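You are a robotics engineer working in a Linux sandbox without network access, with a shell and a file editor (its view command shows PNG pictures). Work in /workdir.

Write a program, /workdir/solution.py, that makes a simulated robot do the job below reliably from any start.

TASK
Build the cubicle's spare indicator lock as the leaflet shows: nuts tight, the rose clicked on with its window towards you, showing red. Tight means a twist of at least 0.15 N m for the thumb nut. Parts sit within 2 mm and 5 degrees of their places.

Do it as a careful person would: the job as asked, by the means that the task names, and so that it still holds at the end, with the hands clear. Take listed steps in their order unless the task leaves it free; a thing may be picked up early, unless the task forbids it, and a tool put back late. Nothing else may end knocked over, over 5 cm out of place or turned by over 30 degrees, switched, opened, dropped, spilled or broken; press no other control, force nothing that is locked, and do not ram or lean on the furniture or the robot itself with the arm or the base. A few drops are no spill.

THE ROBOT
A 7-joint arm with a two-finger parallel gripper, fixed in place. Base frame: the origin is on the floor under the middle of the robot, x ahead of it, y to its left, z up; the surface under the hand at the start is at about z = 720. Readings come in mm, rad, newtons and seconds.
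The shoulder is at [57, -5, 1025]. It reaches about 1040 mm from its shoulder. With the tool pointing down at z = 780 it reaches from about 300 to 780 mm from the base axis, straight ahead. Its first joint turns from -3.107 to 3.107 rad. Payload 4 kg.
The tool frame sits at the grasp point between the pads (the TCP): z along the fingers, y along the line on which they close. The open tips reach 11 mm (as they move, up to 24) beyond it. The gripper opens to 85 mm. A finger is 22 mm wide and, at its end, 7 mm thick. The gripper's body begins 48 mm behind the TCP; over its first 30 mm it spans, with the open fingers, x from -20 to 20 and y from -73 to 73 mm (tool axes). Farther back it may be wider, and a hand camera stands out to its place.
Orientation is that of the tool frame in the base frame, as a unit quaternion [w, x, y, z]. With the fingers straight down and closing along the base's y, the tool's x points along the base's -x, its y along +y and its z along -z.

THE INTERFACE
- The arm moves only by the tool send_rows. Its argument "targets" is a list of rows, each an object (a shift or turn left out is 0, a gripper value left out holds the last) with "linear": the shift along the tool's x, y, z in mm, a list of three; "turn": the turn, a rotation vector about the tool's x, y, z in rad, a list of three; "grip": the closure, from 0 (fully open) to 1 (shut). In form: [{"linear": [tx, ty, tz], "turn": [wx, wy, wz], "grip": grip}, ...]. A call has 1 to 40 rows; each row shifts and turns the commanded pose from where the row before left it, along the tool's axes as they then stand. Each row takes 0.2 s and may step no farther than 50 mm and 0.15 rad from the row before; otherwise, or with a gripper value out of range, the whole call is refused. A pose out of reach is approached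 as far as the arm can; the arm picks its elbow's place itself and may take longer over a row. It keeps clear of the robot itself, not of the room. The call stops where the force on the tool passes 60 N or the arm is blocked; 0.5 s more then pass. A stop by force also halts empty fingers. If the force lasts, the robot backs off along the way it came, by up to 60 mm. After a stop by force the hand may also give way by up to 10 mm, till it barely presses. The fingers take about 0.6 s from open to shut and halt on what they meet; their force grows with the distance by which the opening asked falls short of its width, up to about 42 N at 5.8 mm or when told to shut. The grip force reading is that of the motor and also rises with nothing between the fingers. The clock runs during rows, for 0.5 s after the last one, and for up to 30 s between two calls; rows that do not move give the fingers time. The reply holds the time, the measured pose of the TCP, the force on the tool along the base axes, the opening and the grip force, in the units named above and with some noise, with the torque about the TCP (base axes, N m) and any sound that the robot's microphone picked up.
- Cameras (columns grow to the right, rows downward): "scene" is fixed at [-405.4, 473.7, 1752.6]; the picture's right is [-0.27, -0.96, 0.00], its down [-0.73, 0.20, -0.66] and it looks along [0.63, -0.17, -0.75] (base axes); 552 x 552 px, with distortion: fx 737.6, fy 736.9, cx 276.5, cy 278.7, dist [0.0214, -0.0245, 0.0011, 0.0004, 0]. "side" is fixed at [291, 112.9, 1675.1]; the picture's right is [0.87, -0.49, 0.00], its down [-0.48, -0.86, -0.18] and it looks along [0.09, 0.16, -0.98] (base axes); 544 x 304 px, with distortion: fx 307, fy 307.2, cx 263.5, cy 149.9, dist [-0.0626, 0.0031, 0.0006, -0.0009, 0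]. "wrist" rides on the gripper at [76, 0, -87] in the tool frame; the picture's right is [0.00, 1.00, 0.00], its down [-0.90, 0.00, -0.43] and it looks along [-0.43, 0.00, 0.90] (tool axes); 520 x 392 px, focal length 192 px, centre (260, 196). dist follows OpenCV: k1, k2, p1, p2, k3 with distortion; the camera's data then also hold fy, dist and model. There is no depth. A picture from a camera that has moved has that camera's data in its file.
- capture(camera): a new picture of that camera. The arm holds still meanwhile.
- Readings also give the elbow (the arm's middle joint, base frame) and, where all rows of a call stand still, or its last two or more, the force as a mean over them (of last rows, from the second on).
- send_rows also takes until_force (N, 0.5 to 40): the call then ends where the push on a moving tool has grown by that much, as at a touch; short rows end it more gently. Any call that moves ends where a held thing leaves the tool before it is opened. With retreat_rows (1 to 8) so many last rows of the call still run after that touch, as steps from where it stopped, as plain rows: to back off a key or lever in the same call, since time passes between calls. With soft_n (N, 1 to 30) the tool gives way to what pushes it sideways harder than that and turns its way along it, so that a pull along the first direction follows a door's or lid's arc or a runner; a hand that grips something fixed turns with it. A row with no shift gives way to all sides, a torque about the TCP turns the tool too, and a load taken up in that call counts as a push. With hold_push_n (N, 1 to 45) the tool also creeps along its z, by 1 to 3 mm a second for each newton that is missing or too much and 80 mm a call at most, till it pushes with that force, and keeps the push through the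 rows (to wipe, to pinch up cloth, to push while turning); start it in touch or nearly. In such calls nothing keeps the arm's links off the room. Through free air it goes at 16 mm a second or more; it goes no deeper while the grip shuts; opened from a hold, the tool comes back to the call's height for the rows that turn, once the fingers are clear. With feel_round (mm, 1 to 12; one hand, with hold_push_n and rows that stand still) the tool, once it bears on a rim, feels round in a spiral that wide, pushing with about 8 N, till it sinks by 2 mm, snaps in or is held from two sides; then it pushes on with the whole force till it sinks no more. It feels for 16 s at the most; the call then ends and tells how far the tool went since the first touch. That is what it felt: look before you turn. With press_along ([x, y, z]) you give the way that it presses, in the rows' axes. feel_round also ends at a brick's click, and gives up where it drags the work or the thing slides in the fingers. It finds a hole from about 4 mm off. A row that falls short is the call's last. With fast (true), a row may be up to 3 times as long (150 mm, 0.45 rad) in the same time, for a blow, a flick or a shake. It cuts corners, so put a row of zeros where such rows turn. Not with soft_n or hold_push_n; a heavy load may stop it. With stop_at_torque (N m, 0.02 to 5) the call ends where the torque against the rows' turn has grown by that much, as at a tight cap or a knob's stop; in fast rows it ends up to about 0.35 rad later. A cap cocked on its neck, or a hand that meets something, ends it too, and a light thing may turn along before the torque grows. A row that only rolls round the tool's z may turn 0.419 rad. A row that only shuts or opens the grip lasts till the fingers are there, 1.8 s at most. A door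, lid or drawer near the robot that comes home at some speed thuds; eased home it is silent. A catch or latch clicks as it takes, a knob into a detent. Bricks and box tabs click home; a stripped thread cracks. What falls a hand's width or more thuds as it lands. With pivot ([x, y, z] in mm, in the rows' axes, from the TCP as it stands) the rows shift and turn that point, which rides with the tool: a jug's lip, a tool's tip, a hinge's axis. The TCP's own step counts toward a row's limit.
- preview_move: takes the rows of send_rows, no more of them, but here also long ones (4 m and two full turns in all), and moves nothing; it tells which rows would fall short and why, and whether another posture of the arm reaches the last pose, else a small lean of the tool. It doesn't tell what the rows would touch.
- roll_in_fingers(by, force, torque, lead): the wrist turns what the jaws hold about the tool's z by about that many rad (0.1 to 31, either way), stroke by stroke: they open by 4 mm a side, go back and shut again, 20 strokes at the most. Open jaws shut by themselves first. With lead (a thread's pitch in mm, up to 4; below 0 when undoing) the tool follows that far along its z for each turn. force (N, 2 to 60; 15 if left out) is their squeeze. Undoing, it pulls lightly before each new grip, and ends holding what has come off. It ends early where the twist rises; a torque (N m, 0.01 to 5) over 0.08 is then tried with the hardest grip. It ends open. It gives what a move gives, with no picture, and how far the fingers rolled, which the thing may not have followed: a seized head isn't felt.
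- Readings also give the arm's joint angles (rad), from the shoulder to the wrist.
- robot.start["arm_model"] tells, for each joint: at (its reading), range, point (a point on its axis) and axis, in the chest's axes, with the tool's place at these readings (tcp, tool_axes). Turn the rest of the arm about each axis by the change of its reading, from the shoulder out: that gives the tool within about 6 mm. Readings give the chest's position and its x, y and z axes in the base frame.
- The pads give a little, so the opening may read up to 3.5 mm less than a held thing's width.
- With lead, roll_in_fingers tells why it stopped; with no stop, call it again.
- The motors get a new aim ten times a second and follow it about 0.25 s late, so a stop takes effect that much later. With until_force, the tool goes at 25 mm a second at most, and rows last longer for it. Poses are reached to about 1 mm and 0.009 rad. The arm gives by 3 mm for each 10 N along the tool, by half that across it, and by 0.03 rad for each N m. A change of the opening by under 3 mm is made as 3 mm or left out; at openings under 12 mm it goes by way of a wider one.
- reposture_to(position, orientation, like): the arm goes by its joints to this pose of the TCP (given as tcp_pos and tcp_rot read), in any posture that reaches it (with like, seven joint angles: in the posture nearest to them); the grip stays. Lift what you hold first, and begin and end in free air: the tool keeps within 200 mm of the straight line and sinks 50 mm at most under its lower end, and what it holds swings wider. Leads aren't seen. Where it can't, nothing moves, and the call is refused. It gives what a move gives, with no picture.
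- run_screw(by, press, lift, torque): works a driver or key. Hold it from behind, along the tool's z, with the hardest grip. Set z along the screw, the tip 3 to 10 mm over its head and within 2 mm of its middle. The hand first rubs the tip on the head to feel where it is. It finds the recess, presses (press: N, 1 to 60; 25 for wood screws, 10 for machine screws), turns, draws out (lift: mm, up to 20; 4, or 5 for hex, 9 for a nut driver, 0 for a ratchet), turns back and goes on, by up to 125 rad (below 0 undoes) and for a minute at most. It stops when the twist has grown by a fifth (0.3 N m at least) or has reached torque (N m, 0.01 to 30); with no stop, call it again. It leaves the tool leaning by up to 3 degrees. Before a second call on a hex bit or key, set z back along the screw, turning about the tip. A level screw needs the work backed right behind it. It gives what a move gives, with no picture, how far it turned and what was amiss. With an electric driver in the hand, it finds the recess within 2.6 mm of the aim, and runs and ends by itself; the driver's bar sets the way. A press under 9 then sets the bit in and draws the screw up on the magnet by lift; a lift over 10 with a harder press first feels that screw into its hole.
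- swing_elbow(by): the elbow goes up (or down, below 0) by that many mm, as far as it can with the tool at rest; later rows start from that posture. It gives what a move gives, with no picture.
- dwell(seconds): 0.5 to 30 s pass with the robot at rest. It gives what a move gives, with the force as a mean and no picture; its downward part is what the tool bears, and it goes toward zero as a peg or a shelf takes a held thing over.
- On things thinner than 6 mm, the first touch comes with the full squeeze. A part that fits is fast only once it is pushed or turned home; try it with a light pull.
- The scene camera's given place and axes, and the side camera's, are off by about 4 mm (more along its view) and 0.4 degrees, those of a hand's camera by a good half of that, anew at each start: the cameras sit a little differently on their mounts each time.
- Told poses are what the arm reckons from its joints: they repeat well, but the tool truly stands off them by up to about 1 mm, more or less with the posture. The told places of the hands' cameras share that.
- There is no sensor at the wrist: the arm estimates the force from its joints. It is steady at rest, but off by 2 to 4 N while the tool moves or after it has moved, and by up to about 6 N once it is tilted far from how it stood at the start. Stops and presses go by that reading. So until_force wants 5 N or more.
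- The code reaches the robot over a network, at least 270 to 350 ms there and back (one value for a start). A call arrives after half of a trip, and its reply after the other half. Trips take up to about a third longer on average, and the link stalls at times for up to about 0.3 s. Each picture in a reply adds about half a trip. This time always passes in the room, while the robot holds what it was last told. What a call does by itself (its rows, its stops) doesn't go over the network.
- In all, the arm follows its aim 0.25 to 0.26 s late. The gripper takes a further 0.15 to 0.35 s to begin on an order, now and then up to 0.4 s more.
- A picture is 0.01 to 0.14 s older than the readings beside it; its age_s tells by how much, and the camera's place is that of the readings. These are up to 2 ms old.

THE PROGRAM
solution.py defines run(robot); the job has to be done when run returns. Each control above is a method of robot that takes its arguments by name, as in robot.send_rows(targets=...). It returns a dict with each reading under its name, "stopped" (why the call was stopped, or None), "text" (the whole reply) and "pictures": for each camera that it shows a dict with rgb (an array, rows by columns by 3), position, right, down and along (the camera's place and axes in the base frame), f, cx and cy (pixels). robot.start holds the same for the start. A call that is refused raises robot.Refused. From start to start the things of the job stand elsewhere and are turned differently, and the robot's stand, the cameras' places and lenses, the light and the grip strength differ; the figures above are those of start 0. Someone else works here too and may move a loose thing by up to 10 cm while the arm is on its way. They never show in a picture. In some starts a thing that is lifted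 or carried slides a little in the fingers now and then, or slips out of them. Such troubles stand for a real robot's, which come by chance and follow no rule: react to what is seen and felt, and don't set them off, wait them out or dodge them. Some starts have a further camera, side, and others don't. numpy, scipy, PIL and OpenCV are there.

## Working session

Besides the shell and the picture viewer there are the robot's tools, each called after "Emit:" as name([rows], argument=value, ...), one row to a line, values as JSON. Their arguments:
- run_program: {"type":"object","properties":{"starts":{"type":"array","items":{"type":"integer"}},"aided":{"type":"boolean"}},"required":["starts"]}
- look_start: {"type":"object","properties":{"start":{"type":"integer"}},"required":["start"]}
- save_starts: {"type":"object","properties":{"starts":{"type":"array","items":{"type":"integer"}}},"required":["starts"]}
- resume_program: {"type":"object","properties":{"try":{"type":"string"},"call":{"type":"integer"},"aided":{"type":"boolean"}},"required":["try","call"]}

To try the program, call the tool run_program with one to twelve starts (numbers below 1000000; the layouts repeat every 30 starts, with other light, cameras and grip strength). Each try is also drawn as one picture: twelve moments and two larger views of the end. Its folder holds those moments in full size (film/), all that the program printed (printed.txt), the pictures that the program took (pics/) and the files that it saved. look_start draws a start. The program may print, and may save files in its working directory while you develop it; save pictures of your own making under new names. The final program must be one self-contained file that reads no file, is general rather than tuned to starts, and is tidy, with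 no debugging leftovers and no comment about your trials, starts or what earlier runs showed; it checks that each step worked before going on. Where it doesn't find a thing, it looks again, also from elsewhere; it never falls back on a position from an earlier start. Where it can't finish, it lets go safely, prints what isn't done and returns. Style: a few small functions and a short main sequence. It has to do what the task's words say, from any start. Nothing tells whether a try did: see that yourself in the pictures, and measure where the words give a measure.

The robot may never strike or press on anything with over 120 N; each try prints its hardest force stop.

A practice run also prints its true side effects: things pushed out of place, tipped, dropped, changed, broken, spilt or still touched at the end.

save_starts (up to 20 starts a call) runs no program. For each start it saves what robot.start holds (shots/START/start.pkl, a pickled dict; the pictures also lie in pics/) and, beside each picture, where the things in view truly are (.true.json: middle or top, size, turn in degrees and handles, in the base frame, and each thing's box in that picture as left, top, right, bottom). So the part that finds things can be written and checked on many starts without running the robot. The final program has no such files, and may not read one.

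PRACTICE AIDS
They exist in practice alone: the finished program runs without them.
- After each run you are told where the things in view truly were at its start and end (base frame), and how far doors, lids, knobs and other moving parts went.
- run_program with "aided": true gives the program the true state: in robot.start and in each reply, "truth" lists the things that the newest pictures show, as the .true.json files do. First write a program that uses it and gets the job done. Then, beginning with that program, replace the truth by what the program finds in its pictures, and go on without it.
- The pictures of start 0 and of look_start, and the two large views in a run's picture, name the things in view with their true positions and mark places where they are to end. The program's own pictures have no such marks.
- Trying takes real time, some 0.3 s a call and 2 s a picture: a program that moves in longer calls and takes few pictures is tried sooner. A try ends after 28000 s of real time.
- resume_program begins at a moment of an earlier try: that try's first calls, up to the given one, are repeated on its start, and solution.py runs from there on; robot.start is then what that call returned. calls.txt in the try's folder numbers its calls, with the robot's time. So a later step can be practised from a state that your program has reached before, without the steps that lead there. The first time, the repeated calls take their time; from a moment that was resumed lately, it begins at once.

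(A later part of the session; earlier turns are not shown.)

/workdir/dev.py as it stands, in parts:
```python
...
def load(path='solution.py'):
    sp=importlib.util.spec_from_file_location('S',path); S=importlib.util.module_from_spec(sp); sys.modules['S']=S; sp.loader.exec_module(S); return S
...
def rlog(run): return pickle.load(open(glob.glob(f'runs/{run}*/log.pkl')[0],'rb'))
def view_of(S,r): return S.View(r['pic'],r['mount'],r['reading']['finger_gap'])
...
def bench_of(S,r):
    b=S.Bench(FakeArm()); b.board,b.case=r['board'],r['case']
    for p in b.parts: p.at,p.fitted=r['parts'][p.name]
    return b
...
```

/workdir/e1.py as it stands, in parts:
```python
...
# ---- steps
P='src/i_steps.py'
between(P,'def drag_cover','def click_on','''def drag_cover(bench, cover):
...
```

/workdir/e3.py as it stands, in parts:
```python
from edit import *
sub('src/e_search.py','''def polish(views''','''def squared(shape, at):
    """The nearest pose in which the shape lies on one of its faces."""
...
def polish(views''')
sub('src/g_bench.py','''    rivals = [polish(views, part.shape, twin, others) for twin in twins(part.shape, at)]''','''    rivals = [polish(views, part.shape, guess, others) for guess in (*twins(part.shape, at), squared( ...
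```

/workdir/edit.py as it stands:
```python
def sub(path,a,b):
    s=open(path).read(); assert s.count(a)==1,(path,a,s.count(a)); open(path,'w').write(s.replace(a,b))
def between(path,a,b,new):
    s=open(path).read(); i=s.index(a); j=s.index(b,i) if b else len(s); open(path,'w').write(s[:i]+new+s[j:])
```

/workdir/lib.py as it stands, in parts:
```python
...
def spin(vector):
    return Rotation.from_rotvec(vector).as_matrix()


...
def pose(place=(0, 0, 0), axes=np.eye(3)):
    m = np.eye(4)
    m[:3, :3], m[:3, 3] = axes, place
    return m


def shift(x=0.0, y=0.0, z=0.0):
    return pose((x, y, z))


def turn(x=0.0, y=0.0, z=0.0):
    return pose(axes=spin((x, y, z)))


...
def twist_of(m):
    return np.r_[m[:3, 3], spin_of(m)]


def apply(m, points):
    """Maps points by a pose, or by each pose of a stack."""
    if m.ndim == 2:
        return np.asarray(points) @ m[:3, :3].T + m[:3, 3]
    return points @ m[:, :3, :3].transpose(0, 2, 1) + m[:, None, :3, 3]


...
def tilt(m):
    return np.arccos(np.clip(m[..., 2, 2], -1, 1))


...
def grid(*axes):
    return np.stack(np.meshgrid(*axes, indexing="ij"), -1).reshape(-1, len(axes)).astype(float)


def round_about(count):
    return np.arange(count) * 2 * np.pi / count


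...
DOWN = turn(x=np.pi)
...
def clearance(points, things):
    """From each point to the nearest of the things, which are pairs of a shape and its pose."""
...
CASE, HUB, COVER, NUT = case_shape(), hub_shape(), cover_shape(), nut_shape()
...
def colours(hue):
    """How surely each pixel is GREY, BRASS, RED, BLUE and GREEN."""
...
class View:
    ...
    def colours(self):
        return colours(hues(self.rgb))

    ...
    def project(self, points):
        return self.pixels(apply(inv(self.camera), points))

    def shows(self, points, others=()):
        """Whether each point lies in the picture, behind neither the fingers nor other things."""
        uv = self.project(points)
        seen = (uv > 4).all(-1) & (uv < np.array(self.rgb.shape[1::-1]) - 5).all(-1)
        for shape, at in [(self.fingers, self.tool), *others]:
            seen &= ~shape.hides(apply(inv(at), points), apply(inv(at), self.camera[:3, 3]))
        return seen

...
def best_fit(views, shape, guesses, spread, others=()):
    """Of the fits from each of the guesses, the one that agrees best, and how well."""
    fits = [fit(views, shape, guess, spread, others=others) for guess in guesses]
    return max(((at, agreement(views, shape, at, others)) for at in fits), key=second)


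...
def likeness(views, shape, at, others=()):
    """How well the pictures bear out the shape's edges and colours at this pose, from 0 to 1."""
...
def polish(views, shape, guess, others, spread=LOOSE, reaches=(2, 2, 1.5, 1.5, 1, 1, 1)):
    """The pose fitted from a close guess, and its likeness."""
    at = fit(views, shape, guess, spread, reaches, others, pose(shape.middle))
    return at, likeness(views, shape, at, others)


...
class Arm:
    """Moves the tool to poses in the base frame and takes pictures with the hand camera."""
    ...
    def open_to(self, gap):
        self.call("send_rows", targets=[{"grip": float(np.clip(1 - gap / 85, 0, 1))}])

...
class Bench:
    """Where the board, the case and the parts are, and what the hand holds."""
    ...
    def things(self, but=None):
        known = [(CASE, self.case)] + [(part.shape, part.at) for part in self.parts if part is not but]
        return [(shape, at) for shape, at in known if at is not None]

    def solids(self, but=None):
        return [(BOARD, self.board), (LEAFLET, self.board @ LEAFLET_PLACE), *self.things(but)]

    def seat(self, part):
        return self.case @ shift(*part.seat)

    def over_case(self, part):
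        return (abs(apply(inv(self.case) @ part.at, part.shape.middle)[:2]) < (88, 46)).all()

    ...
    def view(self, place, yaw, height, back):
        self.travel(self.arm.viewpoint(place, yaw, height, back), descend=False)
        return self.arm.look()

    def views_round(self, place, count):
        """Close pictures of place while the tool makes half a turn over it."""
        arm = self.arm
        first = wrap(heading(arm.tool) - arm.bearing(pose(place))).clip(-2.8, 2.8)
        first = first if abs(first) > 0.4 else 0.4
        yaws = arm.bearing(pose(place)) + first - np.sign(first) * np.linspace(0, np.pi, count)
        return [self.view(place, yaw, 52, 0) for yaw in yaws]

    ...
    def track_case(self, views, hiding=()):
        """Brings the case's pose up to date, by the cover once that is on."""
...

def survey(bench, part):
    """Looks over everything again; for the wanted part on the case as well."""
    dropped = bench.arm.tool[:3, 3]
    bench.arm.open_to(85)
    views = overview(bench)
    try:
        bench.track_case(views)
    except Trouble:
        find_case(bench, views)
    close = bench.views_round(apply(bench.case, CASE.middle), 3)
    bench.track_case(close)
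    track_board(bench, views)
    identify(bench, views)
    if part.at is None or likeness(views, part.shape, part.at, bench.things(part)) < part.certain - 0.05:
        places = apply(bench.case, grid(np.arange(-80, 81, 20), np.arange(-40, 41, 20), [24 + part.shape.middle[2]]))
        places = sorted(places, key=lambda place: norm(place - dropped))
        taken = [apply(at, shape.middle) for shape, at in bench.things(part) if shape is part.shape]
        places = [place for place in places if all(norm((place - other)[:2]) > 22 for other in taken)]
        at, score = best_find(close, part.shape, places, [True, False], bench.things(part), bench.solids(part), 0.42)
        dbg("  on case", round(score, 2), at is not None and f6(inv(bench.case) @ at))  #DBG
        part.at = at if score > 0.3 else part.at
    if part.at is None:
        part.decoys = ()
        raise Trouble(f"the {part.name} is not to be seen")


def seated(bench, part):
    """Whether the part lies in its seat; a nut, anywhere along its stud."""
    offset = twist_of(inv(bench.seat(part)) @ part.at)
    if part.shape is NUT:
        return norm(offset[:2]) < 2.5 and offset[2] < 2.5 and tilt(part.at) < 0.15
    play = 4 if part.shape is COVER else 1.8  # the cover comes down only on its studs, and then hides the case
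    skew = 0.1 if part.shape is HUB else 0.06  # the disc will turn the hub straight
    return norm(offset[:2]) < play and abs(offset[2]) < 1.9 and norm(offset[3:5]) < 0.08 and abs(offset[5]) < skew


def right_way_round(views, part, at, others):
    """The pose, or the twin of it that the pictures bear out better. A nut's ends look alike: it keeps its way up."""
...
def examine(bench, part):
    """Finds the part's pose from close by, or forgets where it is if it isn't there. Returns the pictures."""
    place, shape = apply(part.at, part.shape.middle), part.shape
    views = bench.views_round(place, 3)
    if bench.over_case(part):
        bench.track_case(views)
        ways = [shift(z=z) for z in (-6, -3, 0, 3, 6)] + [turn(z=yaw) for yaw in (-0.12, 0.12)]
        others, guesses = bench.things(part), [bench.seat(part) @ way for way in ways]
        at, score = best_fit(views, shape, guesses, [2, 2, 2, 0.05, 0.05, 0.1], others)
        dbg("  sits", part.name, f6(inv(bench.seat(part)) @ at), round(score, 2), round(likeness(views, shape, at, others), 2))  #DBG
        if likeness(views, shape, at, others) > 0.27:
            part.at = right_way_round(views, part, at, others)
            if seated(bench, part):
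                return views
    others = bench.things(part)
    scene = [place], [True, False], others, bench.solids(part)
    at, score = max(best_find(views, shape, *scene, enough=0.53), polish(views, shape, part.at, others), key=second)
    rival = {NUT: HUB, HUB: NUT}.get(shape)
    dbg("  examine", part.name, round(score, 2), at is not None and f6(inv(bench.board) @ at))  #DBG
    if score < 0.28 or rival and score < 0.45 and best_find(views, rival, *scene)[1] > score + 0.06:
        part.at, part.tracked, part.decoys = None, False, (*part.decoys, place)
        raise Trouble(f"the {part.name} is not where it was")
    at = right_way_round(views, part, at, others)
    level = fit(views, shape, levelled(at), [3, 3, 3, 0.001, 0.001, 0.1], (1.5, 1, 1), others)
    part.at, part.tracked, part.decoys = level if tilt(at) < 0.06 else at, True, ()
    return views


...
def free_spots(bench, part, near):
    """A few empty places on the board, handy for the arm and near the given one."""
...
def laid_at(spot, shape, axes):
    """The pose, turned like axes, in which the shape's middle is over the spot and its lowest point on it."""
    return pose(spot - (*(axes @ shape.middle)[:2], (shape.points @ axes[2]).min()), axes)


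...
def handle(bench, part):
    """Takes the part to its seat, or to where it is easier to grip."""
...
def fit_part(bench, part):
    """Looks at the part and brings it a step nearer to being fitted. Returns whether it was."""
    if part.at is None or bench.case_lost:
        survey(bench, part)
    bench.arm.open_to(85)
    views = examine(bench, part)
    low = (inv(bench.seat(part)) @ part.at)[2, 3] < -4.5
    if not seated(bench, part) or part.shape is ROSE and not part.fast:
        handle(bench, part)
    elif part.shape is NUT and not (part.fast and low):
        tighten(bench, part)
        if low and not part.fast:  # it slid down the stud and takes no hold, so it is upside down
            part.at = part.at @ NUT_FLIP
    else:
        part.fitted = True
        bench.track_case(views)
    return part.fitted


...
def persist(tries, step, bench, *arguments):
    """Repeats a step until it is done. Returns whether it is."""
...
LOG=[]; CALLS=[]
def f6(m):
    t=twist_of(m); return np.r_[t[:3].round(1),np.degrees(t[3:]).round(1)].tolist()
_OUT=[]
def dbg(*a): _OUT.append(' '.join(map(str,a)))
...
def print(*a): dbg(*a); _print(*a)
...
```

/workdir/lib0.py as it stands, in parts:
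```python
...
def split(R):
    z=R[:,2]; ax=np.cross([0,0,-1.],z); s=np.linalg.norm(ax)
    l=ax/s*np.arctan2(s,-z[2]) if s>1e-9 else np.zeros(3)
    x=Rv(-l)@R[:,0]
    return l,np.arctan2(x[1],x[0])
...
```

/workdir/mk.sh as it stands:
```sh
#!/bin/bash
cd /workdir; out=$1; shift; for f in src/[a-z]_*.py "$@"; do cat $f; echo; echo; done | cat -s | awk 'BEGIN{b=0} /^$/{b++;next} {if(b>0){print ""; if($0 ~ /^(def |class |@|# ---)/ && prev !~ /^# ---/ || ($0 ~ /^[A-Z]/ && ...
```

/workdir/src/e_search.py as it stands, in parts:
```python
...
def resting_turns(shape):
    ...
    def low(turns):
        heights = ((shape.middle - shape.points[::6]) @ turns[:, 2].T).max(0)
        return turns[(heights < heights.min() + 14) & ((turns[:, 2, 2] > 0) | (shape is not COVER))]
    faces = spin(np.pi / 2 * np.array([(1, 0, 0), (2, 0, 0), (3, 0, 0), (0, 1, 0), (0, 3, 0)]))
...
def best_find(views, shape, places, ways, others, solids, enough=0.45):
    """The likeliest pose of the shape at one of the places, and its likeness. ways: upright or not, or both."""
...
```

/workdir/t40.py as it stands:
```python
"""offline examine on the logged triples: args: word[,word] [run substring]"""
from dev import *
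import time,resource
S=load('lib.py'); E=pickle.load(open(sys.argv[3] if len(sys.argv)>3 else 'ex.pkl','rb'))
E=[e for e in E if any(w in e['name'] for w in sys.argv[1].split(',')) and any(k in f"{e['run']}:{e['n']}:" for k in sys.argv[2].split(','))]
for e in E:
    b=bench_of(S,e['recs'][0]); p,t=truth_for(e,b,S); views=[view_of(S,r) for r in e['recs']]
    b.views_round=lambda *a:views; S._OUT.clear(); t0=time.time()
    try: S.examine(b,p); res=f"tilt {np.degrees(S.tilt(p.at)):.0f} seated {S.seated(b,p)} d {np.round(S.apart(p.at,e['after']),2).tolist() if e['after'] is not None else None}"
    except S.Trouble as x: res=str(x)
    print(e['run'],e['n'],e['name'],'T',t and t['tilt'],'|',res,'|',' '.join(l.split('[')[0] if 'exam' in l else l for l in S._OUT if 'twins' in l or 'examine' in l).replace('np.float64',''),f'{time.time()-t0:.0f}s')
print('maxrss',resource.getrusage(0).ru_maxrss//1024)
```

```bash
cat /tmp/bash_jobs.1000/6c114a7a94e8/stdout | sed 's/\[0.0, 0.0\]/=/g; s/tilt /t/g'
```

```text
Counter({'cover': 102, 'left nut': 96, 'crank hub': 72, 'latch bar': 64, 'right nut': 60, 'click block': 53, 'rose': 31, 'disc': 29})
7_32 67 hub T0 t0 - d [0.07, 0.0] 0.54/0.38 3s ; 7_32 91 hub T0 t2 S d [0.24, 0.01] 0.46/0.35 7s ; 7_38 66 hub T0 t0 - d = 0.55/0.37 3s ; 7_38 89 hub T0 t1 S d [0.3, 0.01] 0.46/0.36 7s ; 7_41 114 hub T96 t95 - d [0.45, 0.08] 0.33/0.29 29s ; 7_41 156 hub T96 t93 - d [0.1, 0.02] 0.37/0.24 42s ; 7_41 179 hub T0 t0 - d = 0.46/0.31 12s ; 7_41 220 hub T0 t0 - d [0.04, 0.0] 0.47/0.3 12s ; 7_41 251 hub T0 t2 S d [0.23, 0.03] 0.39/0.26 7s ; 7_49 102 hub T0 t0 - d [0.39, 0.0] 0.53/0.35 10s ; 7_49 127 hub T0 t1 S d [0.17, 0.02] 0.48/0.37 7s ; 7_50 66 hub T47 t45 - d [2.92, 0.32] 0.45/0.27 33s ; 7_50 87 hub T0 t0 - d = 0.49/0.33 24s ; 7_50 110 hub T0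 t1 S d [0.03, 0.01] 0.43/0.3 7s ; 7_54 69 hub T47 t42 - d [0.19, 0.08] 0.41/0.27 25s ; 7_54 93 hub T0 t0 - d = 0.5/0.32 9s ; 7_54 118 hub T0 t4 - d [0.63, 0.03] 0.48/0.36 0.48/0.36 17s ; 7_54 142 hub T0 t3 S d [0.49, 0.06] 0.46/0.34 7s ; 7_56 65 hub T100 t101 - d [0.15, 0.03] 0.45/0.3 21s ; 7_56 80 hub T97 t93 - d [0.02, 0.0] 0.43/0.27 24s ; 7_56 95 hub T96 t95 - d [0.02, 0.0] 0.44/0.25 42s ; 7_56 111 hub T96 t93 - d None 0.4/0.27 42s ; 7_56 168 hub T96 t93 - d [0.01, 0.0] 0.43/0.25 21s ; 7_56 184 hub T96 t94 - d [0.12, 0.02] 0.43/0.32 44s ; 7_56 207 hub T96 t94 - d [0.43, 0.11] 0.43/0.28 27s ; 7_56 229 hub T0 t0 - d = 0.52/0.36 13s ; 7_56 254 hub T0 t1 S d [0.25, 0.01] 0.47/0.33 8s ; 7_60 66 hub T0 t0 - d = 0.53/0.32 11s ; 7_60 78 hub T96 the crank hub is not where it was 10s ; 7_60 110 hub T96 t95 - d [1.45, 0.11] 0.45/0.3 12s ; 7_60 126 hub T96 t92 - d [0.39, 0.06] 0.44/0.29 29s ; 7_60 151 hub T96 t93 - d [0.2, 0.05] 0.47/0.29 15s ; 7_60 174 hub T0 t0 - d = 0.53/0.39 4s ; 7_60 198 hub T0 t1 S d [0.08, 0.01] 0.46/0.31 11s ; 7_63 93 hub T98 t97 - d [0.51, 0.04] 0.4/0.26 55s ; 7_63 120 hub T0 t0 - d = 0.48/0.36 15s ; 7_63 142 hub T0 t0 - d [0.34, 0.11] 0.44/0.31 0.44/0.31 50s ; 7_82 66 hub T0 t0 - d = 0.55/0.38 3s ; 7_82 93 hub T0 t2 S d [0.41, 0.02] 0.45/0.3 9s ; maxrss 319
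7_32 290 rose T18 t18 - d = 0.56/0.37 13s ; 7_32 312 rose T0 t0 - d = 0.59/0.53 3s ; 7_32 338 rose T0 t0 S d None 0.65/0.6 7s ; 7_38 341 rose T0 t0 - d = 0.65/0.59 4s ; 7_38 367 rose T0 t0 S d None 0.61/0.53 7s ; 7_41 471 rose T0 t0 - d = 0.51/0.45 11s ; 7_41 500 rose T0 t1 S d None 0.49/0.45 6s ; 7_49 380 rose T0 t0 - d = 0.7/0.59 3s ; 7_49 404 rose T0 t0 S d None 0.71/0.67 7s ; 7_50 337 rose T0 t0 - d = 0.63/0.52 3s ; 7_50 363 rose T0 t0 S d None 0.6/0.53 7s ; 7_54 344 rose T0 t0 - d = 0.63/0.52 4s ; 7_54 371 rose T0 t0 S d None 0.61/0.57 7s ; 7_56 518 rose T0 t0 - d = 0.65/0.5 4s ; 7_56 546 rose T0 t0 S d None 0.66/0.62 5s ; 7_60 457 rose T0 t0 - d = 0.6/0.51 3s ; 7_60 484 rose T0 t0 S d None 0.69/0.63 5s ; 7_63 371 rose T0 t0 - d = 0.5/0.47 12s ; 7_63 396 rose T0 t0 S d None 0.51/0.45 6s ; 7_82 332 rose T0 t0 - d = 0.59/0.5 3s ; 7_82 362 rose T0 t0 S d None 0.64/0.57 7s ; maxrss 243
7_32 36 block T0 t0 - d [0.06, 0.0] 0.6/0.46 3s ; 7_32 60 block T0 t1 S d [0.03, 0.0] 0.57/0.5 9s ; 7_38 35 block T0 t0 - d [0.04, 0.0] 0.61/0.47 3s ; 7_38 59 block T0 t1 S d [0.08, 0.0] 0.56/0.5 9s ; 7_41 35 block T24 t23 - d [0.02, 0.01] 0.51/0.45 17s ; 7_41 59 block T0 t0 - d [0.05, 0.0] 0.63/0.51 3s ; 7_41 84 block T0 t2 S d [0.06, 0.0] 0.51/0.45 9s ; 7_49 35 block T0 the click block is not where it was 9s ; 7_49 67 block T0 t0 - d [0.02, 0.0] 0.7/0.53 3s ; 7_49 95 block T0 t0 S d [0.04, 0.0] 0.65/0.54 8s ; 7_50 35 block T0 t0 - d [0.05, 0.0] 0.57/0.48 3s ; 7_50 59 block T0 t1 S d [0.16, 0.0] 0.59/0.51 9s ; 7_54 35 block T0 t0 - d [0.03, 0.0] 0.61/0.49 3s ; 7_54 62 block T0 t1 S d [0.03, 0.0] 0.58/0.5 7s ; 7_56 35 block T0 t0 - d [0.04, 0.0] 0.63/0.47 2s ; 7_56 58 block T0 t1 S d [0.05, 0.0] 0.59/0.54 7s ; 7_60 35 block T0 t0 - d [0.04, 0.0] 0.66/0.55 2s ; 7_60 59 block T0 t0 S d [0.11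, 0.0] 0.58/0.5 7s ; 7_63 36 block T22 t22 - d [0.02, 0.0] 0.52/0.46 8s ; 7_63 62 block T0 t0 - d [0.03, 0.0] 0.59/0.51 2s ; 7_63 86 block T0 t1 S d [0.13, 0.01] 0.45/0.4 8s ; 7_82 35 block T0 t0 - d [0.07, 0.0] 0.56/0.47 2s ; 7_82 59 block T0 t1 S d [0.07, 0.01] 0.57/0.5 7s ; maxrss 287
7_32 259 disc T0 t0 - d = 0.57/0.42 2s ; 7_32 283 disc T0 t0 S d [0.02, 0.0] 0.58/0.41 4s ; 7_38 309 disc T0 t0 - d = 0.67/0.48 2s ; 7_38 334 disc T0 t0 S d [0.05, 0.0] 0.55/0.36 5s ; 7_41 438 disc T0 t0 - d [0.01, 0.0] 0.63/0.44 2s ; 7_41 464 disc T0 t1 S d [0.06, 0.0] 0.58/0.38 4s ; 7_49 346 disc T0 t0 - d = 0.65/0.42 2s ; 7_49 373 disc T0 t0 S d = 0.68/0.49 5s ; 7_50 306 disc T0 t0 - d = 0.64/0.44 2s ; 7_50 330 disc T0 t0 S d [0.04, 0.0] 0.63/0.41 4s ; 7_54 312 disc T0 t0 - d = 0.68/0.5 2s ; 7_54 337 disc T0 t0 S d [0.01, 0.0] 0.64/0.41 4s ; 7_56 463 disc T34 t34 - d = 0.68/0.36 8s ; 7_56 486 disc T0 t0 - d = 0.66/0.43 2s ; 7_56 511 disc T0 t1 S d [0.02, 0.0] 0.67/0.46 4s ; 7_60 425 disc T0 t0 - d = 0.62/0.46 2s ; 7_60 450 disc T0 t0 S d [0.01, 0.0] 0.61/0.43 4s ; 7_63 338 disc T0 t0 - d [0.02, 0.0] 0.54/0.4 2s ; 7_63 364 disc T0 t1 S d [0.06, 0.0] 0.54/0.37 4s ; 7_82 296 disc T0 t0 - d [0.01, 0.0] 0.63/0.42 2s ; 7_82 325 disc T0 t0 S d [0.04, 0.0] 0.61/0.41 4s ; maxrss 279
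7_32 130 cover T0 t0 - d = 0.57/0.42 3s ; 7_32 155 cover T0 t0 S d [0.28, 0.0] 0.6/0.42 6s ; 7_38 154 cover T0 t0 - d = 0.63/0.45 2s ; 7_38 180 cover T0 t0 S d [0.51, 0.01] 0.61/0.44 6s ; 7_41 293 cover T0 t0 - d = 0.52/0.4 14s ; 7_41 320 cover T0 t1 S d [0.22, 0.01] 0.5/0.39 7s ; 7_49 165 cover T0 t0 - d = 0.67/0.49 3s ; 7_49 189 cover T0 t0 S d [0.59, 0.0] 0.62/0.42 7s ; 7_50 147 cover T0 t0 - d = 0.63/0.45 3s ; 7_50 172 cover T0 t1 S d [0.24, 0.01] 0.58/0.42 6s ; 7_54 180 cover T0 t0 - d = 0.61/0.43 2s ; 7_54 204 cover T0 t0 S d [0.41, 0.01] 0.59/0.41 6s ; 7_56 292 cover T0 t0 - d = 0.63/0.46 2s ; 7_56 318 cover T0 t1 S d [0.58, 0.0] 0.61/0.42 6s ; 7_60 237 cover T0 t0 - d = 0.59/0.42 2s ; 7_60 267 cover T0 t0 S d [0.33, 0.0] 0.58/0.39 6s ; 7_63 183 cover T0 t0 - d = 0.48/0.35 10s ; 7_63 207 cover T0 t0 S d [0.4, 0.0] 0.48/0.35 6s ; 7_82 131 cover T0 t0 - d = 0.64/0.45 2s ; 7_82 155 cover T0 t0 S d [0.21, 0.01] 0.59/0.39 6s ; 1_106 245 cover T0 t0 - d = 0.64/0.47 2s ; 1_106 288 cover T46 t137 - d None 0.35/0.33 25s ; 1_106 320 cover T46 t32 - d [269.72, 3.14] 0.3/0.27 0.4/0.39 14s ; 1_106 337 cover T0 the cover is not where it was 9s ; 1_106 354 cover T0 the cover is not where it was 9s ; 1_106 386 cover T0 t0 - d [255.22, 0.0] 0.63/0.44 2s ; 1_106 403 cover T0 t0 - d = 0.55/0.37 2s ; 1_106 428 cover T4 t4 - d [0.01, 0.0] 0.56/0.37 0.56/0.37 8s ; 1_106 452 cover T4 t4 - d = 0.6/0.4 0.6/0.4 8s ; 1_106 483 cover T4 t4 - d = 0.59/0.39 0.59/0.39 8s ; 1_106 510 cover T0 t1 S d [0.86, 0.0] 0.58/0.38 6s ; 1_108 173 cover T0 t0 - d = 0.58/0.43 3s ; 1_108 217 cover T7 t158 - d [298.03, 2.76] 0.75/0.75 15s ; 1_108 234 cover T13 the cover is not where it was 10s ; 1_108 266 cover T13 t13 - d = 0.54/0.36 11s ; 1_108 290 cover T0 t1 S d [0.74, 0.0] 0.52/0.38 6s ; maxrss 351
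7_32 98 bar T0 t0 - d = 0.52/0.31 10s ; 7_32 123 bar T0 t1 S d [0.08, 0.0] 0.53/0.44 7s ; 7_38 96 bar T0 t0 - d [0.01, 0.0] 0.48/0.32 10s ; 7_38 123 bar T0 t0 - d = 0.54/0.32 2s ; 7_38 147 bar T0 t1 S d [0.03, 0.0] 0.49/0.36 7s ; 7_41 258 bar T0 t0 - d [0.7, 0.01] 0.39/0.22 11s ; 7_41 286 bar T0 t0 S d [0.52, 0.02] 0.4/0.32 7s ; 7_49 134 bar T0 t0 - d [0.01, 0.0] 0.53/0.31 10s ; 7_49 158 bar T0 t1 S d [0.12, 0.0] 0.56/0.37 7s ; 7_50 117 bar T0 t0 - d [0.1, 0.0] 0.46/0.28 10s ; 7_50 140 bar T0 t0 S d [0.06, 0.0] 0.51/0.36 8s ; 7_54 149 bar T0 t0 - d = 0.53/0.29 10s ; 7_54 173 bar T0 t2 S d [0.12, 0.0] 0.47/0.34 7s ; 7_56 261 bar T0 t0 - d = 0.58/0.33 3s ; 7_56 285 bar T0 t0 S d [0.02, 0.0] 0.57/0.39 7s ; 7_60 205 bar T0 t0 - d [0.01, 0.0] 0.51/0.3 11s ; 7_60 230 bar T0 t1 S d [0.13, 0.01] 0.55/0.39 8s ; 7_63 149 bar T0 t0 - d = 0.49/0.28 12s ; 7_63 176 bar T0 t1 S d [0.07, 0.0] 0.43/0.32 8s ; 7_82 100 bar T0 t0 - d [0.01, 0.0] 0.57/0.39 3s ; 7_82 124 bar T0 t1 S d [0.04, 0.0] 0.54/0.39 10s ; 1_105 233 bar T90 t90 - d None 0.37/0.27 12s ; maxrss 262
```

```bash
cd /workdir && export OMP_NUM_THREADS=1 OPENBLAS_NUM_THREADS=1 && cat > e4.py <<'EOF'
from edit import *
sub('src/e_search.py','heights < heights.min() + 14)','heights < heights.min() + max(14, shape.radius / 3.3))')
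between('src/g_bench.py','def survey(','    dropped =','''def places_on_case(bench, views, part, near):
    """Spots on the case at which the part's middle may be, going by its colours; the nearest first."""
    step = 20 + 20 * (part.shape.radius > 35)
    places = apply(bench.case, grid(np.arange(-80, 81, step), np.arange(-40, 41, step), (24, 40)))
    room = clearance(places, bench.solids(part))
    for place in sorted(places[(room > -4) & (room < 19)], key=lambda place: norm((place - near)[:2])):
        around, own = place + grid(*[(-8, -4, 0, 4, 8)] * 2, (-6, 0)), np.unique(part.shape.spots[:, 3]).astype(int)
        pixels = [view.project(around[view.shows(around)]).round().astype(int).T for view in views]
        if all(view.colours[own[:, None], y, x].max(initial=not len(x)) > 0.5 for view, (x, y) in zip(views, pixels)):
            yield place


def survey(bench, part):
    """Looks over everything again; for the wanted part on the case as well."""
''')
between('src/g_bench.py','        places = apply(bench.case, grid(np.arange(-80, 81, 20)','        at, score = best_find(close','''        taken = [apply(at, shape.middle) for shape, at in bench.things(part) if shape is part.shape]
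        places = [place for place in places_on_case(bench, close, part, dropped)
                  if all(norm((place - other)[:2]) > 16 for other in taken)]
        dbg("  places", len(places))  #DBG
''')
EOF
python e4.py && ./mk.sh lib.py tail.py && cat > t43.py <<'EOF'
"""offline survey on logged pictures: RUN N (first capture at or after N)"""
from dev import *
import time,resource
S=load('lib.py')
for a in sys.argv[1:]:
    run,n=a.split(':'); L=[r for r in rlog(run) if r['n']>=int(n) and 'survey' in r['tag']][:11]
    b=bench_of(S,L[0]); p=[p for p in b.parts if not p.fitted][0]; V=[view_of(S,r) for r in L]
    class A: tool=V[0].tool; open_to=lambda s,g:0
    b.arm=A(); tr=[t for r in L for t in r['truth'] if p.name.split()[-1] in t['name']]; 
    b.arm.tool=S.pose(np.array(tr[0]['centre'])+(12,-9,30))
    S.overview=lambda b:V[:8]; b.views_round=lambda *a:V[8:]; S._OUT.clear(); t0=time.time()
    try: S.survey(b,p); S.examine(b,p)
    except S.Trouble as x: print(x)
    print(a,p.name,'true',S.apply(S.inv(b.board),tr[-1]['centre']).round(),tr[-1]['tilt'],f'{time.time()-t0:.0f}s'); print('\n'.join(l for l in S._OUT if 'case ' not in l[:8] and 'board' not in l).replace('np.float64',''))
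    del V,L
print('maxrss',resource.getrusage(0).ru_maxrss//1024)
EOF
python t43.py 021_start115:86 021_start105:207 021_start105:127 > o1.txt 2>&1 & python t43.py 021_start106:262 021_start106:294 021_start108:191 021_start97:50 > o2.txt 2>&1; wait; cat o1.txt o2.txt
```

```text
Traceback (most recent call last):
  File "/workdir/t43.py", line 12, in <module>
    try: S.survey(b,p); S.examine(b,p)
         ~~~~~~~~^^^^^
  File "/workdir/lib.py", line 1083, in survey
    identify(bench, views)
    ~~~~~~~~^^^^^^^^^^^^^^
  File "/workdir/lib.py", line 1494, in identify
    tr=LOG[-1]['truth']
       ~~~^^^^
IndexError: list index out of range
Traceback (most recent call last):
  File "/workdir/t43.py", line 12, in <module>
    try: S.survey(b,p); S.examine(b,p)
         ~~~~~~~~^^^^^
  File "/workdir/lib.py", line 1083, in survey
    identify(bench, views)
    ~~~~~~~~^^^^^^^^^^^^^^
  File "/workdir/lib.py", line 1494, in identify
    tr=LOG[-1]['truth']
       ~~~^^^^
IndexError: list index out of range
```

```bash
cd /workdir && export OMP_NUM_THREADS=1 OPENBLAS_NUM_THREADS=1 && sed -i "s/    tr=LOG\[-1\]\['truth'\]\n    if tr and not/XX/" tail.py && python - <<'EOF'
from edit import *
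sub('tail.py',"""    tr=LOG[-1]['truth']
    if tr and not hasattr""","""    tr=LOG and LOG[-1]['truth']
    if tr and not hasattr""")
EOF
./mk.sh lib.py tail.py; python t43.py 021_start115:86 021_start105:207 021_start105:127 > o1.txt 2>&1 & python t43.py 021_start106:262 021_start106:294 021_start108:191 021_start97:50 > o2.txt 2>&1; wait; cat o1.txt o2.txt
```

```text
021_start115:86 crank hub true [-26.  40.  31.] 93 125s
  find crank hub 1 0 False
  find crank hub 2 0 False
  places 7
  on case 0.38 [-25.9, -19.2, 35.7, -79.9, 64.1, 81.4]
  sits crank hub [-0.0, 0.8, -0.6, 0.8, -0.4, -3.0] 0.15 0.01
  examine crank hub 0.42 [-25.6, 31.1, 35.7, -79.9, 64.2, 81.3]
  twins 0.42 [(0.22), (0.34), (0.32), (0.31), (0.18), (0.29), (0.42)]
021_start105:207 latch bar true [-104.   16.   10.] 90 52s
  find latch bar 1 0.17 [-103.3, 16.1, 2.4, -0.3, 0.3, -70.6]
  find latch bar 2 0.38 [-99.3, 17.9, 9.7, 75.6, -49.3, -56.3]
  examine latch bar 0.37 [-99.1, 17.6, 8.4, 80.2, -52.1, -54.1]
  twins 0.37 [(0.16), (0.14), (0.26), (0.26), (0.17), (0.14), (0.37)]
021_start105:127 crank hub true [-16.  40.  24.] 0 47s
  find crank hub 1 0 False
  find crank hub 2 0 False
  places 5
  on case 0.53 [-21.8, -13.8, 14.5, 0.0, 0.3, 32.7]
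  sits crank hub [0.9, 0.4, -0.5, 2.9, -2.6, -4.6] 0.16 0.04
  examine crank hub 0.53 [-22.6, 36.1, 14.6, -0.6, 0.5, 32.9]
  twins 0.53 [(0.16), (0.24), (0.36), (0.32), (0.19), (0.27), (0.52)]
maxrss 352
021_start106:262 cover true [-0. 12. 23.] 46 107s
  find cover 1 0.26 [-2.2, 20.4, 1.8, -0.0, -0.1, 1.2]
  find cover 2 0.48 [-1.8, 14.0, 20.1, 44.2, 0.3, 1.1]
  sits cover [0.0, 0.6, -5.4, 6.2, -0.4, -0.0] 0.32 0.29
  twins 0.29 [(0.27), (0.11), (0.3)]
  examine cover 0.3 [-0.6, 51.2, 22.2, 7.1, -0.4, -0.0]
  twins 0.3 [(0.21), (0.11), (0.29)]
021_start106:294 cover true [-1. 12. 23.] 46 66s
  find cover 1 0.2 [-1.8, 20.2, 7.1, -0.1, -0.0, 1.0]
  find cover 2 0.39 [-1.8, 14.7, 17.5, 43.0, -1.0, 1.2]
  sits cover [-0.0, -0.9, 1.7, 2.4, 0.0, 0.0] 0.29 0.26
  examine cover 0.29 [-1.0, 52.6, 18.6, -4.8, 33.3, -176.6]
  twins 0.32 [(0.3), (0.12), (0.12)]
021_start108:191 cover true [ 1. 36. 39.] 7 108s
  find cover 1 0.11 [-53.3, -162.6, -4.2, 0.1, 0.2, -179.9]
  find cover 2 0.13 [-72.2, -134.9, 10.2, 0.9, 64.9, -167.0]
  places 25
  on case 0.47 [1.3, -15.0, 35.6, -0.4, 6.9, 0.2]
  sits cover [0.3, 0.7, -6.2, 7.5, 0.7, 0.1] 0.26 0.26
  examine cover 0.52 [1.4, 35.4, 35.6, -0.4, 6.9, 0.3]
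  twins 0.52 [(0.31), (0.27), (0.35)]
021_start97:50 click block true [-153.   10.   21.] 0 84s
  find click block 1 0.13 [-150.7, 15.6, 2.9, 0.0, -0.2, 156.9]
  find click block 2 0.61 [-156.5, 12.8, 13.6, 0.0, 0.7, -25.5]
  examine click block 0.31 [-157.1, 11.6, 13.1, -0.7, 0.1, -25.3]
  twins 0.31 [(0.09), (0.21), (0.23), (0.23), (0.07), (0.24), (0.31)]
maxrss 357
```

```bash
cd /workdir && export OMP_NUM_THREADS=1 OPENBLAS_NUM_THREADS=1 && cat > e5.py <<'EOF'
from edit import *
between('src/g_bench.py','    views = bench.views_round(place, 3)\n    if bench.over_case','    rival = {NUT','''    views, guesses = bench.views_round(place, 3), [part.at]
    if bench.over_case(part):
        bench.track_case(views)
        ways = [shift(z=z) for z in (-6, -3, 0, 3, 6)] + [turn(z=yaw) for yaw in (-0.12, 0.12)]
        others, spread = bench.things(part), [2, 2, 2, 0.05, 0.05, 0.1]
        at, score = best_fit(views, shape, [bench.seat(part) @ way for way in ways], spread, others)
        dbg("  sits", part.name, f6(inv(bench.seat(part)) @ at), round(score, 2), round(likeness(views, shape, at, others), 2))  #DBG
        guesses.append(at)
        if likeness(views, shape, at, others) > 0.36 and seated(bench, part, right_way_round(views, part, at, others)):
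            part.at, part.tracked = at, True
            return views
    others = bench.things(part)
    scene = [place], [True, False], others, bench.solids(part)
    at, score = max(best_find(views, shape, *scene, enough=0.53), *(polish(views, shape, at, others) for at in guesses), key=second)
''')
sub('src/g_bench.py','''def seated(bench, part):
    """Whether the part lies in its seat; a nut, anywhere along its stud."""
    offset = twist_of(inv(bench.seat(part)) @ part.at)''','''def seated(bench, part, at):
    """Whether the part, at this pose, lies in its seat; a nut, anywhere along its stud."""
    offset = twist_of(inv(bench.seat(part)) @ at)''')
sub('src/g_bench.py','offset[2] < 2.5 and tilt(part.at) < 0.15','offset[2] < 2.5 and tilt(at) < 0.15')
sub('src/i_steps.py','if not seated(bench, part) or','if not seated(bench, part, part.at) or')
sub('t40.py','S.seated(b,p)','S.seated(b,p,p.at)')
EOF
python e5.py && cat > exp5.py <<'EOF'
_dest=destinations
def overturn(bench,part):
    spots,lean,shape=free_spots(bench,part,part.at[:3,3]),tilt(part.at),part.shape
    if lean<1.2: ways=[a for a in spin((0,np.pi/2,0))@spin(np.outer(round_about(4),(0,0,1))) if a[2]@(shape.centroid-shape.middle)<0.5]
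    else: ways=[DOWN[:3,:3]]
    for axes in ways:
        goals=[laid_at(spot,shape,yaw@axes) for spot in spots for yaw in spin(np.outer(round_about(12),(0,0,1)))]
        yield [g for g in goals if lean>=1.2 or g[:2,2]@g[:2,3]>0],4
def _true(part):
    w=part.name.split()[-1]; ts=[t for r in LOG[-3:] for t in r['truth'] or [] if w in t['name']]
    c=apply(part.at,part.shape.middle); t=min(ts,key=lambda t:norm(c-t['centre'])); dbg('  TRUE',part.name,t['tilt'],'seen',round(np.degrees(tilt(part.at))),(c-t['centre']).round(1))
def _look(bench,part):
    if part.at is None: survey(bench,part)
    bench.arm.open_to(85); examine(bench,part); _true(part)
def down(bench,part):
    global destinations
    _look(bench,part)
    if tilt(part.at)>2.8: return True
    destinations=overturn
    try: handle(bench,part)
    finally: destinations=_dest
def up(bench,part):
    _look(bench,part)
    if tilt(part.at)<0.12: return True
    handle(bench,part)
def _run(robot):
    bench=Bench(Arm(robot)); persist(2,find_things,bench)
    ps=[bench.parts[i] for i in WHICH]
    ps=[p for p in ps if persist(4,down,bench,p)]
    dbg('#### flipped',[p.name for p in ps])
    for p in ps:
        if p.shape is not NUT: p.at=None
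    for p in ps: dbg('#### righted',p.name,persist(5,up,bench,p))
WHICH=[0,1,2,4,6,7]
EOF
./mk.sh lib.py tail.py; ./mk.sh solution.py tail.py exp5.py; python -m pyflakes solution.py; python t40.py nut 017_start32,017_start41,017_start63 ex_nut.pkl | python cmp.py; python - <<'EOF'
import pickle,glob,re,numpy as np
v=[]
for f in glob.glob('runs/0[12][17]_*/dbg.txt'):
    for l in open(f):
        if 'sits' in l and 'nut' in l: v.append(float(l.split()[-1]))
print(np.sort(v)[:12],len(v))
EOF
```

```text
7_32 162 nut T0 tilt 0 - d [0.0, 0.0] 2s ; 7_32 191 nut T0 tilt 1 S d [0.11, 0.12] 4s ; 7_32 207 nut T0 tilt 3 S d [0.1, 0.01] 3s ; 7_32 214 nut T0 tilt 0 - d [0.0, 0.0] 1s ; 7_32 236 nut T0 tilt 2 S d [0.01, 0.12] 3s ; 7_32 252 nut T0 tilt 4 S d [0.1, 0.01] 4s ; 7_41 327 nut T0 tilt 0 - d [0.01, 2.51] 1s ; 7_41 353 nut T0 tilt 1 S d [0.12, 0.12] 4s ; 7_41 376 nut T0 tilt 1 S d [0.07, 0.01] 4s ; 7_41 383 nut T0 tilt 0 - d [0.03, 1.89] 1s ; 7_41 409 nut T0 tilt 1 S d [0.01, 0.12] 3s ; 7_41 431 nut T0 tilt 0 S d [0.05, 0.12] 3s ; 7_63 214 nut T0 tilt 0 - d [0.0, 0.0] 21s ; 7_63 238 nut T0 tilt 3 S d [0.14, 0.01] 3s ; 7_63 256 nut T0 tilt 1 S d [0.27, 0.0] 3s ; 7_63 263 nut T90 tilt 89 - d [0.03, 2.01] 8s ; 7_63 286 nut T0 tilt 0 - d [0.0, 0.0] 1s ; 7_63 310 nut T0 tilt 2 S d [0.12, 0.12] 4s ; 7_63 331 nut T0 tilt 1 S d [0.07, 0.01] 3s ; maxrss 363
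[0.   0.   0.   0.47 0.52 0.52 0.52 0.52 0.52 0.52 0.53 0.53] 97
python3.13: No module named pyflakes
```

Emit:
run_program(starts=[32,37], aided=true)

```text
start 32: the program crashed; ended at 514 s after 173 calls; force stops 0; side effects: none; picture: runs/022_start32/film.png
truly, at the start (base frame, mm): click block middle [314.0, 416.0, 735.0], turned 49.0 degrees; crank hub middle [372.0, 330.0, 738.0], turned 157.0 degrees; sliding latch bar middle [387.0, 405.0, 736.0], turned 132.0 degrees; cover plate middle [474.0, 283.0, 739.0], turned -45.0 degrees; red and blue indicator disc middle [434.0, 232.0, 729.0], turned 54.0 degrees; thumb nut middle [561.0, 275.0, 735.0], turned 125.0 degrees; thumb nut middle [677.0, 175.0, 735.0], turned -130.0 degrees; window rose middle [630.0, 51.0, 734.0], turned -13.0 degrees
truly, at the end (base frame, mm): click block middle [362.0, 509.0, 744.0], turned -91.0 degrees; crank hub middle [583.0, 201.0, 737.0], turned 9.0 degrees; sliding latch bar middle [387.0, 405.0, 736.0], turned 132.0 degrees; cover plate middle [474.0, 283.0, 739.0], turned -45.0 degrees; red and blue indicator disc middle [434.0, 232.0, 729.0], turned 54.0 degrees; thumb nut middle [561.0, 275.0, 735.0], turned 125.0 degrees; thumb nut middle [677.0, 175.0, 735.0], turned -130.0 degrees; window rose middle [630.0, 51.0, 734.0], turned -13.0 degrees; green work board middle [527.0, 336.0, 730.0], turned -45.0 degrees; lock case middle [562.0, 371.0, 750.0], turned -45.0 degrees; lock leaflet middle [693.0, 502.0, 853.0], turned -45.0 degrees
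Trouble: the click block is not where it was.
Trouble: there is no way to grip the click block.
Trouble: there is no way to grip the click block.
Trouble: the move ended early: out of reach.
Trouble: there is no way to grip the crank hub.
Trouble: there is no way to grip the crank hub.
Trouble: there is no way to grip the crank hub.
real 543 cpu 213 pics 56
Traceback (most recent call last):
  File "solution.py", line 1489, in run
    try: _run(Spy(robot))
         ~~~~^^^^^^^^^^^^
  File "solution.py", line 1528, in _run
    ps=[p for p in ps if persist(4,down,bench,p)]
                         ~~~~~~~^^^^^^^^^^^^^^^^
  File "solution.py", line 1432, in persist
    if step(bench, *arguments):
       ~~~~^^^^^^^^^^^^^^^^^^^
  File "solution.py", line 1519, in down
    try: handle(bench,part)
         ~~~~~~^^^^^^^^^^^^
  File "solution.py", line 1392, in handle
    plan = choose_plan(bench, part)
  File "solution.py", line 1197, in choose_plan
    totals = costs + strains.min(0) + (penalty or np.where(tilt(grasps) > np.pi - 0.45, 0, np.inf))
                     ~~~~~~~~~~~^^^
ValueError: zero-size array to reduction operation minimum which has no identity

start 37: the program ran to its end; ended at 1385 s after 467 calls; force stops 0; side effects: none; picture: runs/022_start37/film.png
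truly, at the start (base frame, mm): click block middle [419.0, 495.0, 735.0], turned -88.0 degrees; crank hub middle [564.0, 466.0, 738.0], turned 69.0 degrees; sliding latch bar middle [465.0, 440.0, 736.0], turned -139.0 degrees; cover plate middle [544.0, 283.0, 739.0], turned -45.0 degrees; red and blue indicator disc middle [450.0, 344.0, 738.0], turned -57.0 degrees; thumb nut middle [588.0, 159.0, 735.0], turned 114.0 degrees; thumb nut middle [685.0, 199.0, 735.0], turned 83.0 degrees; window rose middle [677.0, 74.0, 736.0], turned 48.0 degrees
truly, at the end (base frame, mm): click block middle [432.0, 509.0, 744.0], turned -120.0 degrees; crank hub middle [491.0, 511.0, 737.0], turned 59.0 degrees; sliding latch bar middle [465.0, 440.0, 736.0], turned -139.0 degrees; cover plate middle [544.0, 283.0, 739.0], turned -45.0 degrees; red and blue indicator disc middle [742.0, 142.0, 738.0], turned 118.0 degrees; thumb nut middle [615.0, 185.0, 739.0], turned -177.0 degrees; thumb nut middle [685.0, 199.0, 735.0], turned 83.0 degrees; window rose middle [667.0, 130.0, 753.0], turned -180.0 degrees; lock case middle [633.0, 371.0, 750.0], turned -45.0 degrees; green work board middle [597.0, 336.0, 730.0], turned -45.0 degrees; lock leaflet middle [763.0, 502.0, 853.0], turned -45.0 degrees
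Trouble: there is no way to grip the click block.
Trouble: there is no way to grip the click block.
Trouble: there is no way to grip the click block.
Trouble: there is no way to grip the crank hub.
Trouble: there is no way to grip the crank hub.
Trouble: there is no way to grip the crank hub.
Trouble: there is no way to grip the latch bar.
Trouble: there is no way to grip the latch bar.
Trouble: there is no way to grip the latch bar.
Trouble: there is no way to grip the latch bar.
Trouble: there is no way to grip the left nut.
Trouble: there is no way to grip the left nut.
Trouble: there is no way to grip the left nut.
Trouble: there is no way to grip the disc.
Trouble: there is no way to grip the disc.
Trouble: the rose is not where it was.
Trouble: the rose is no longer where it was.
Trouble: the rose is not where it was.
Trouble: the rose is not to be seen.
Trouble: the rose is not to be seen.
real 2848 cpu 1759 pics 146
```

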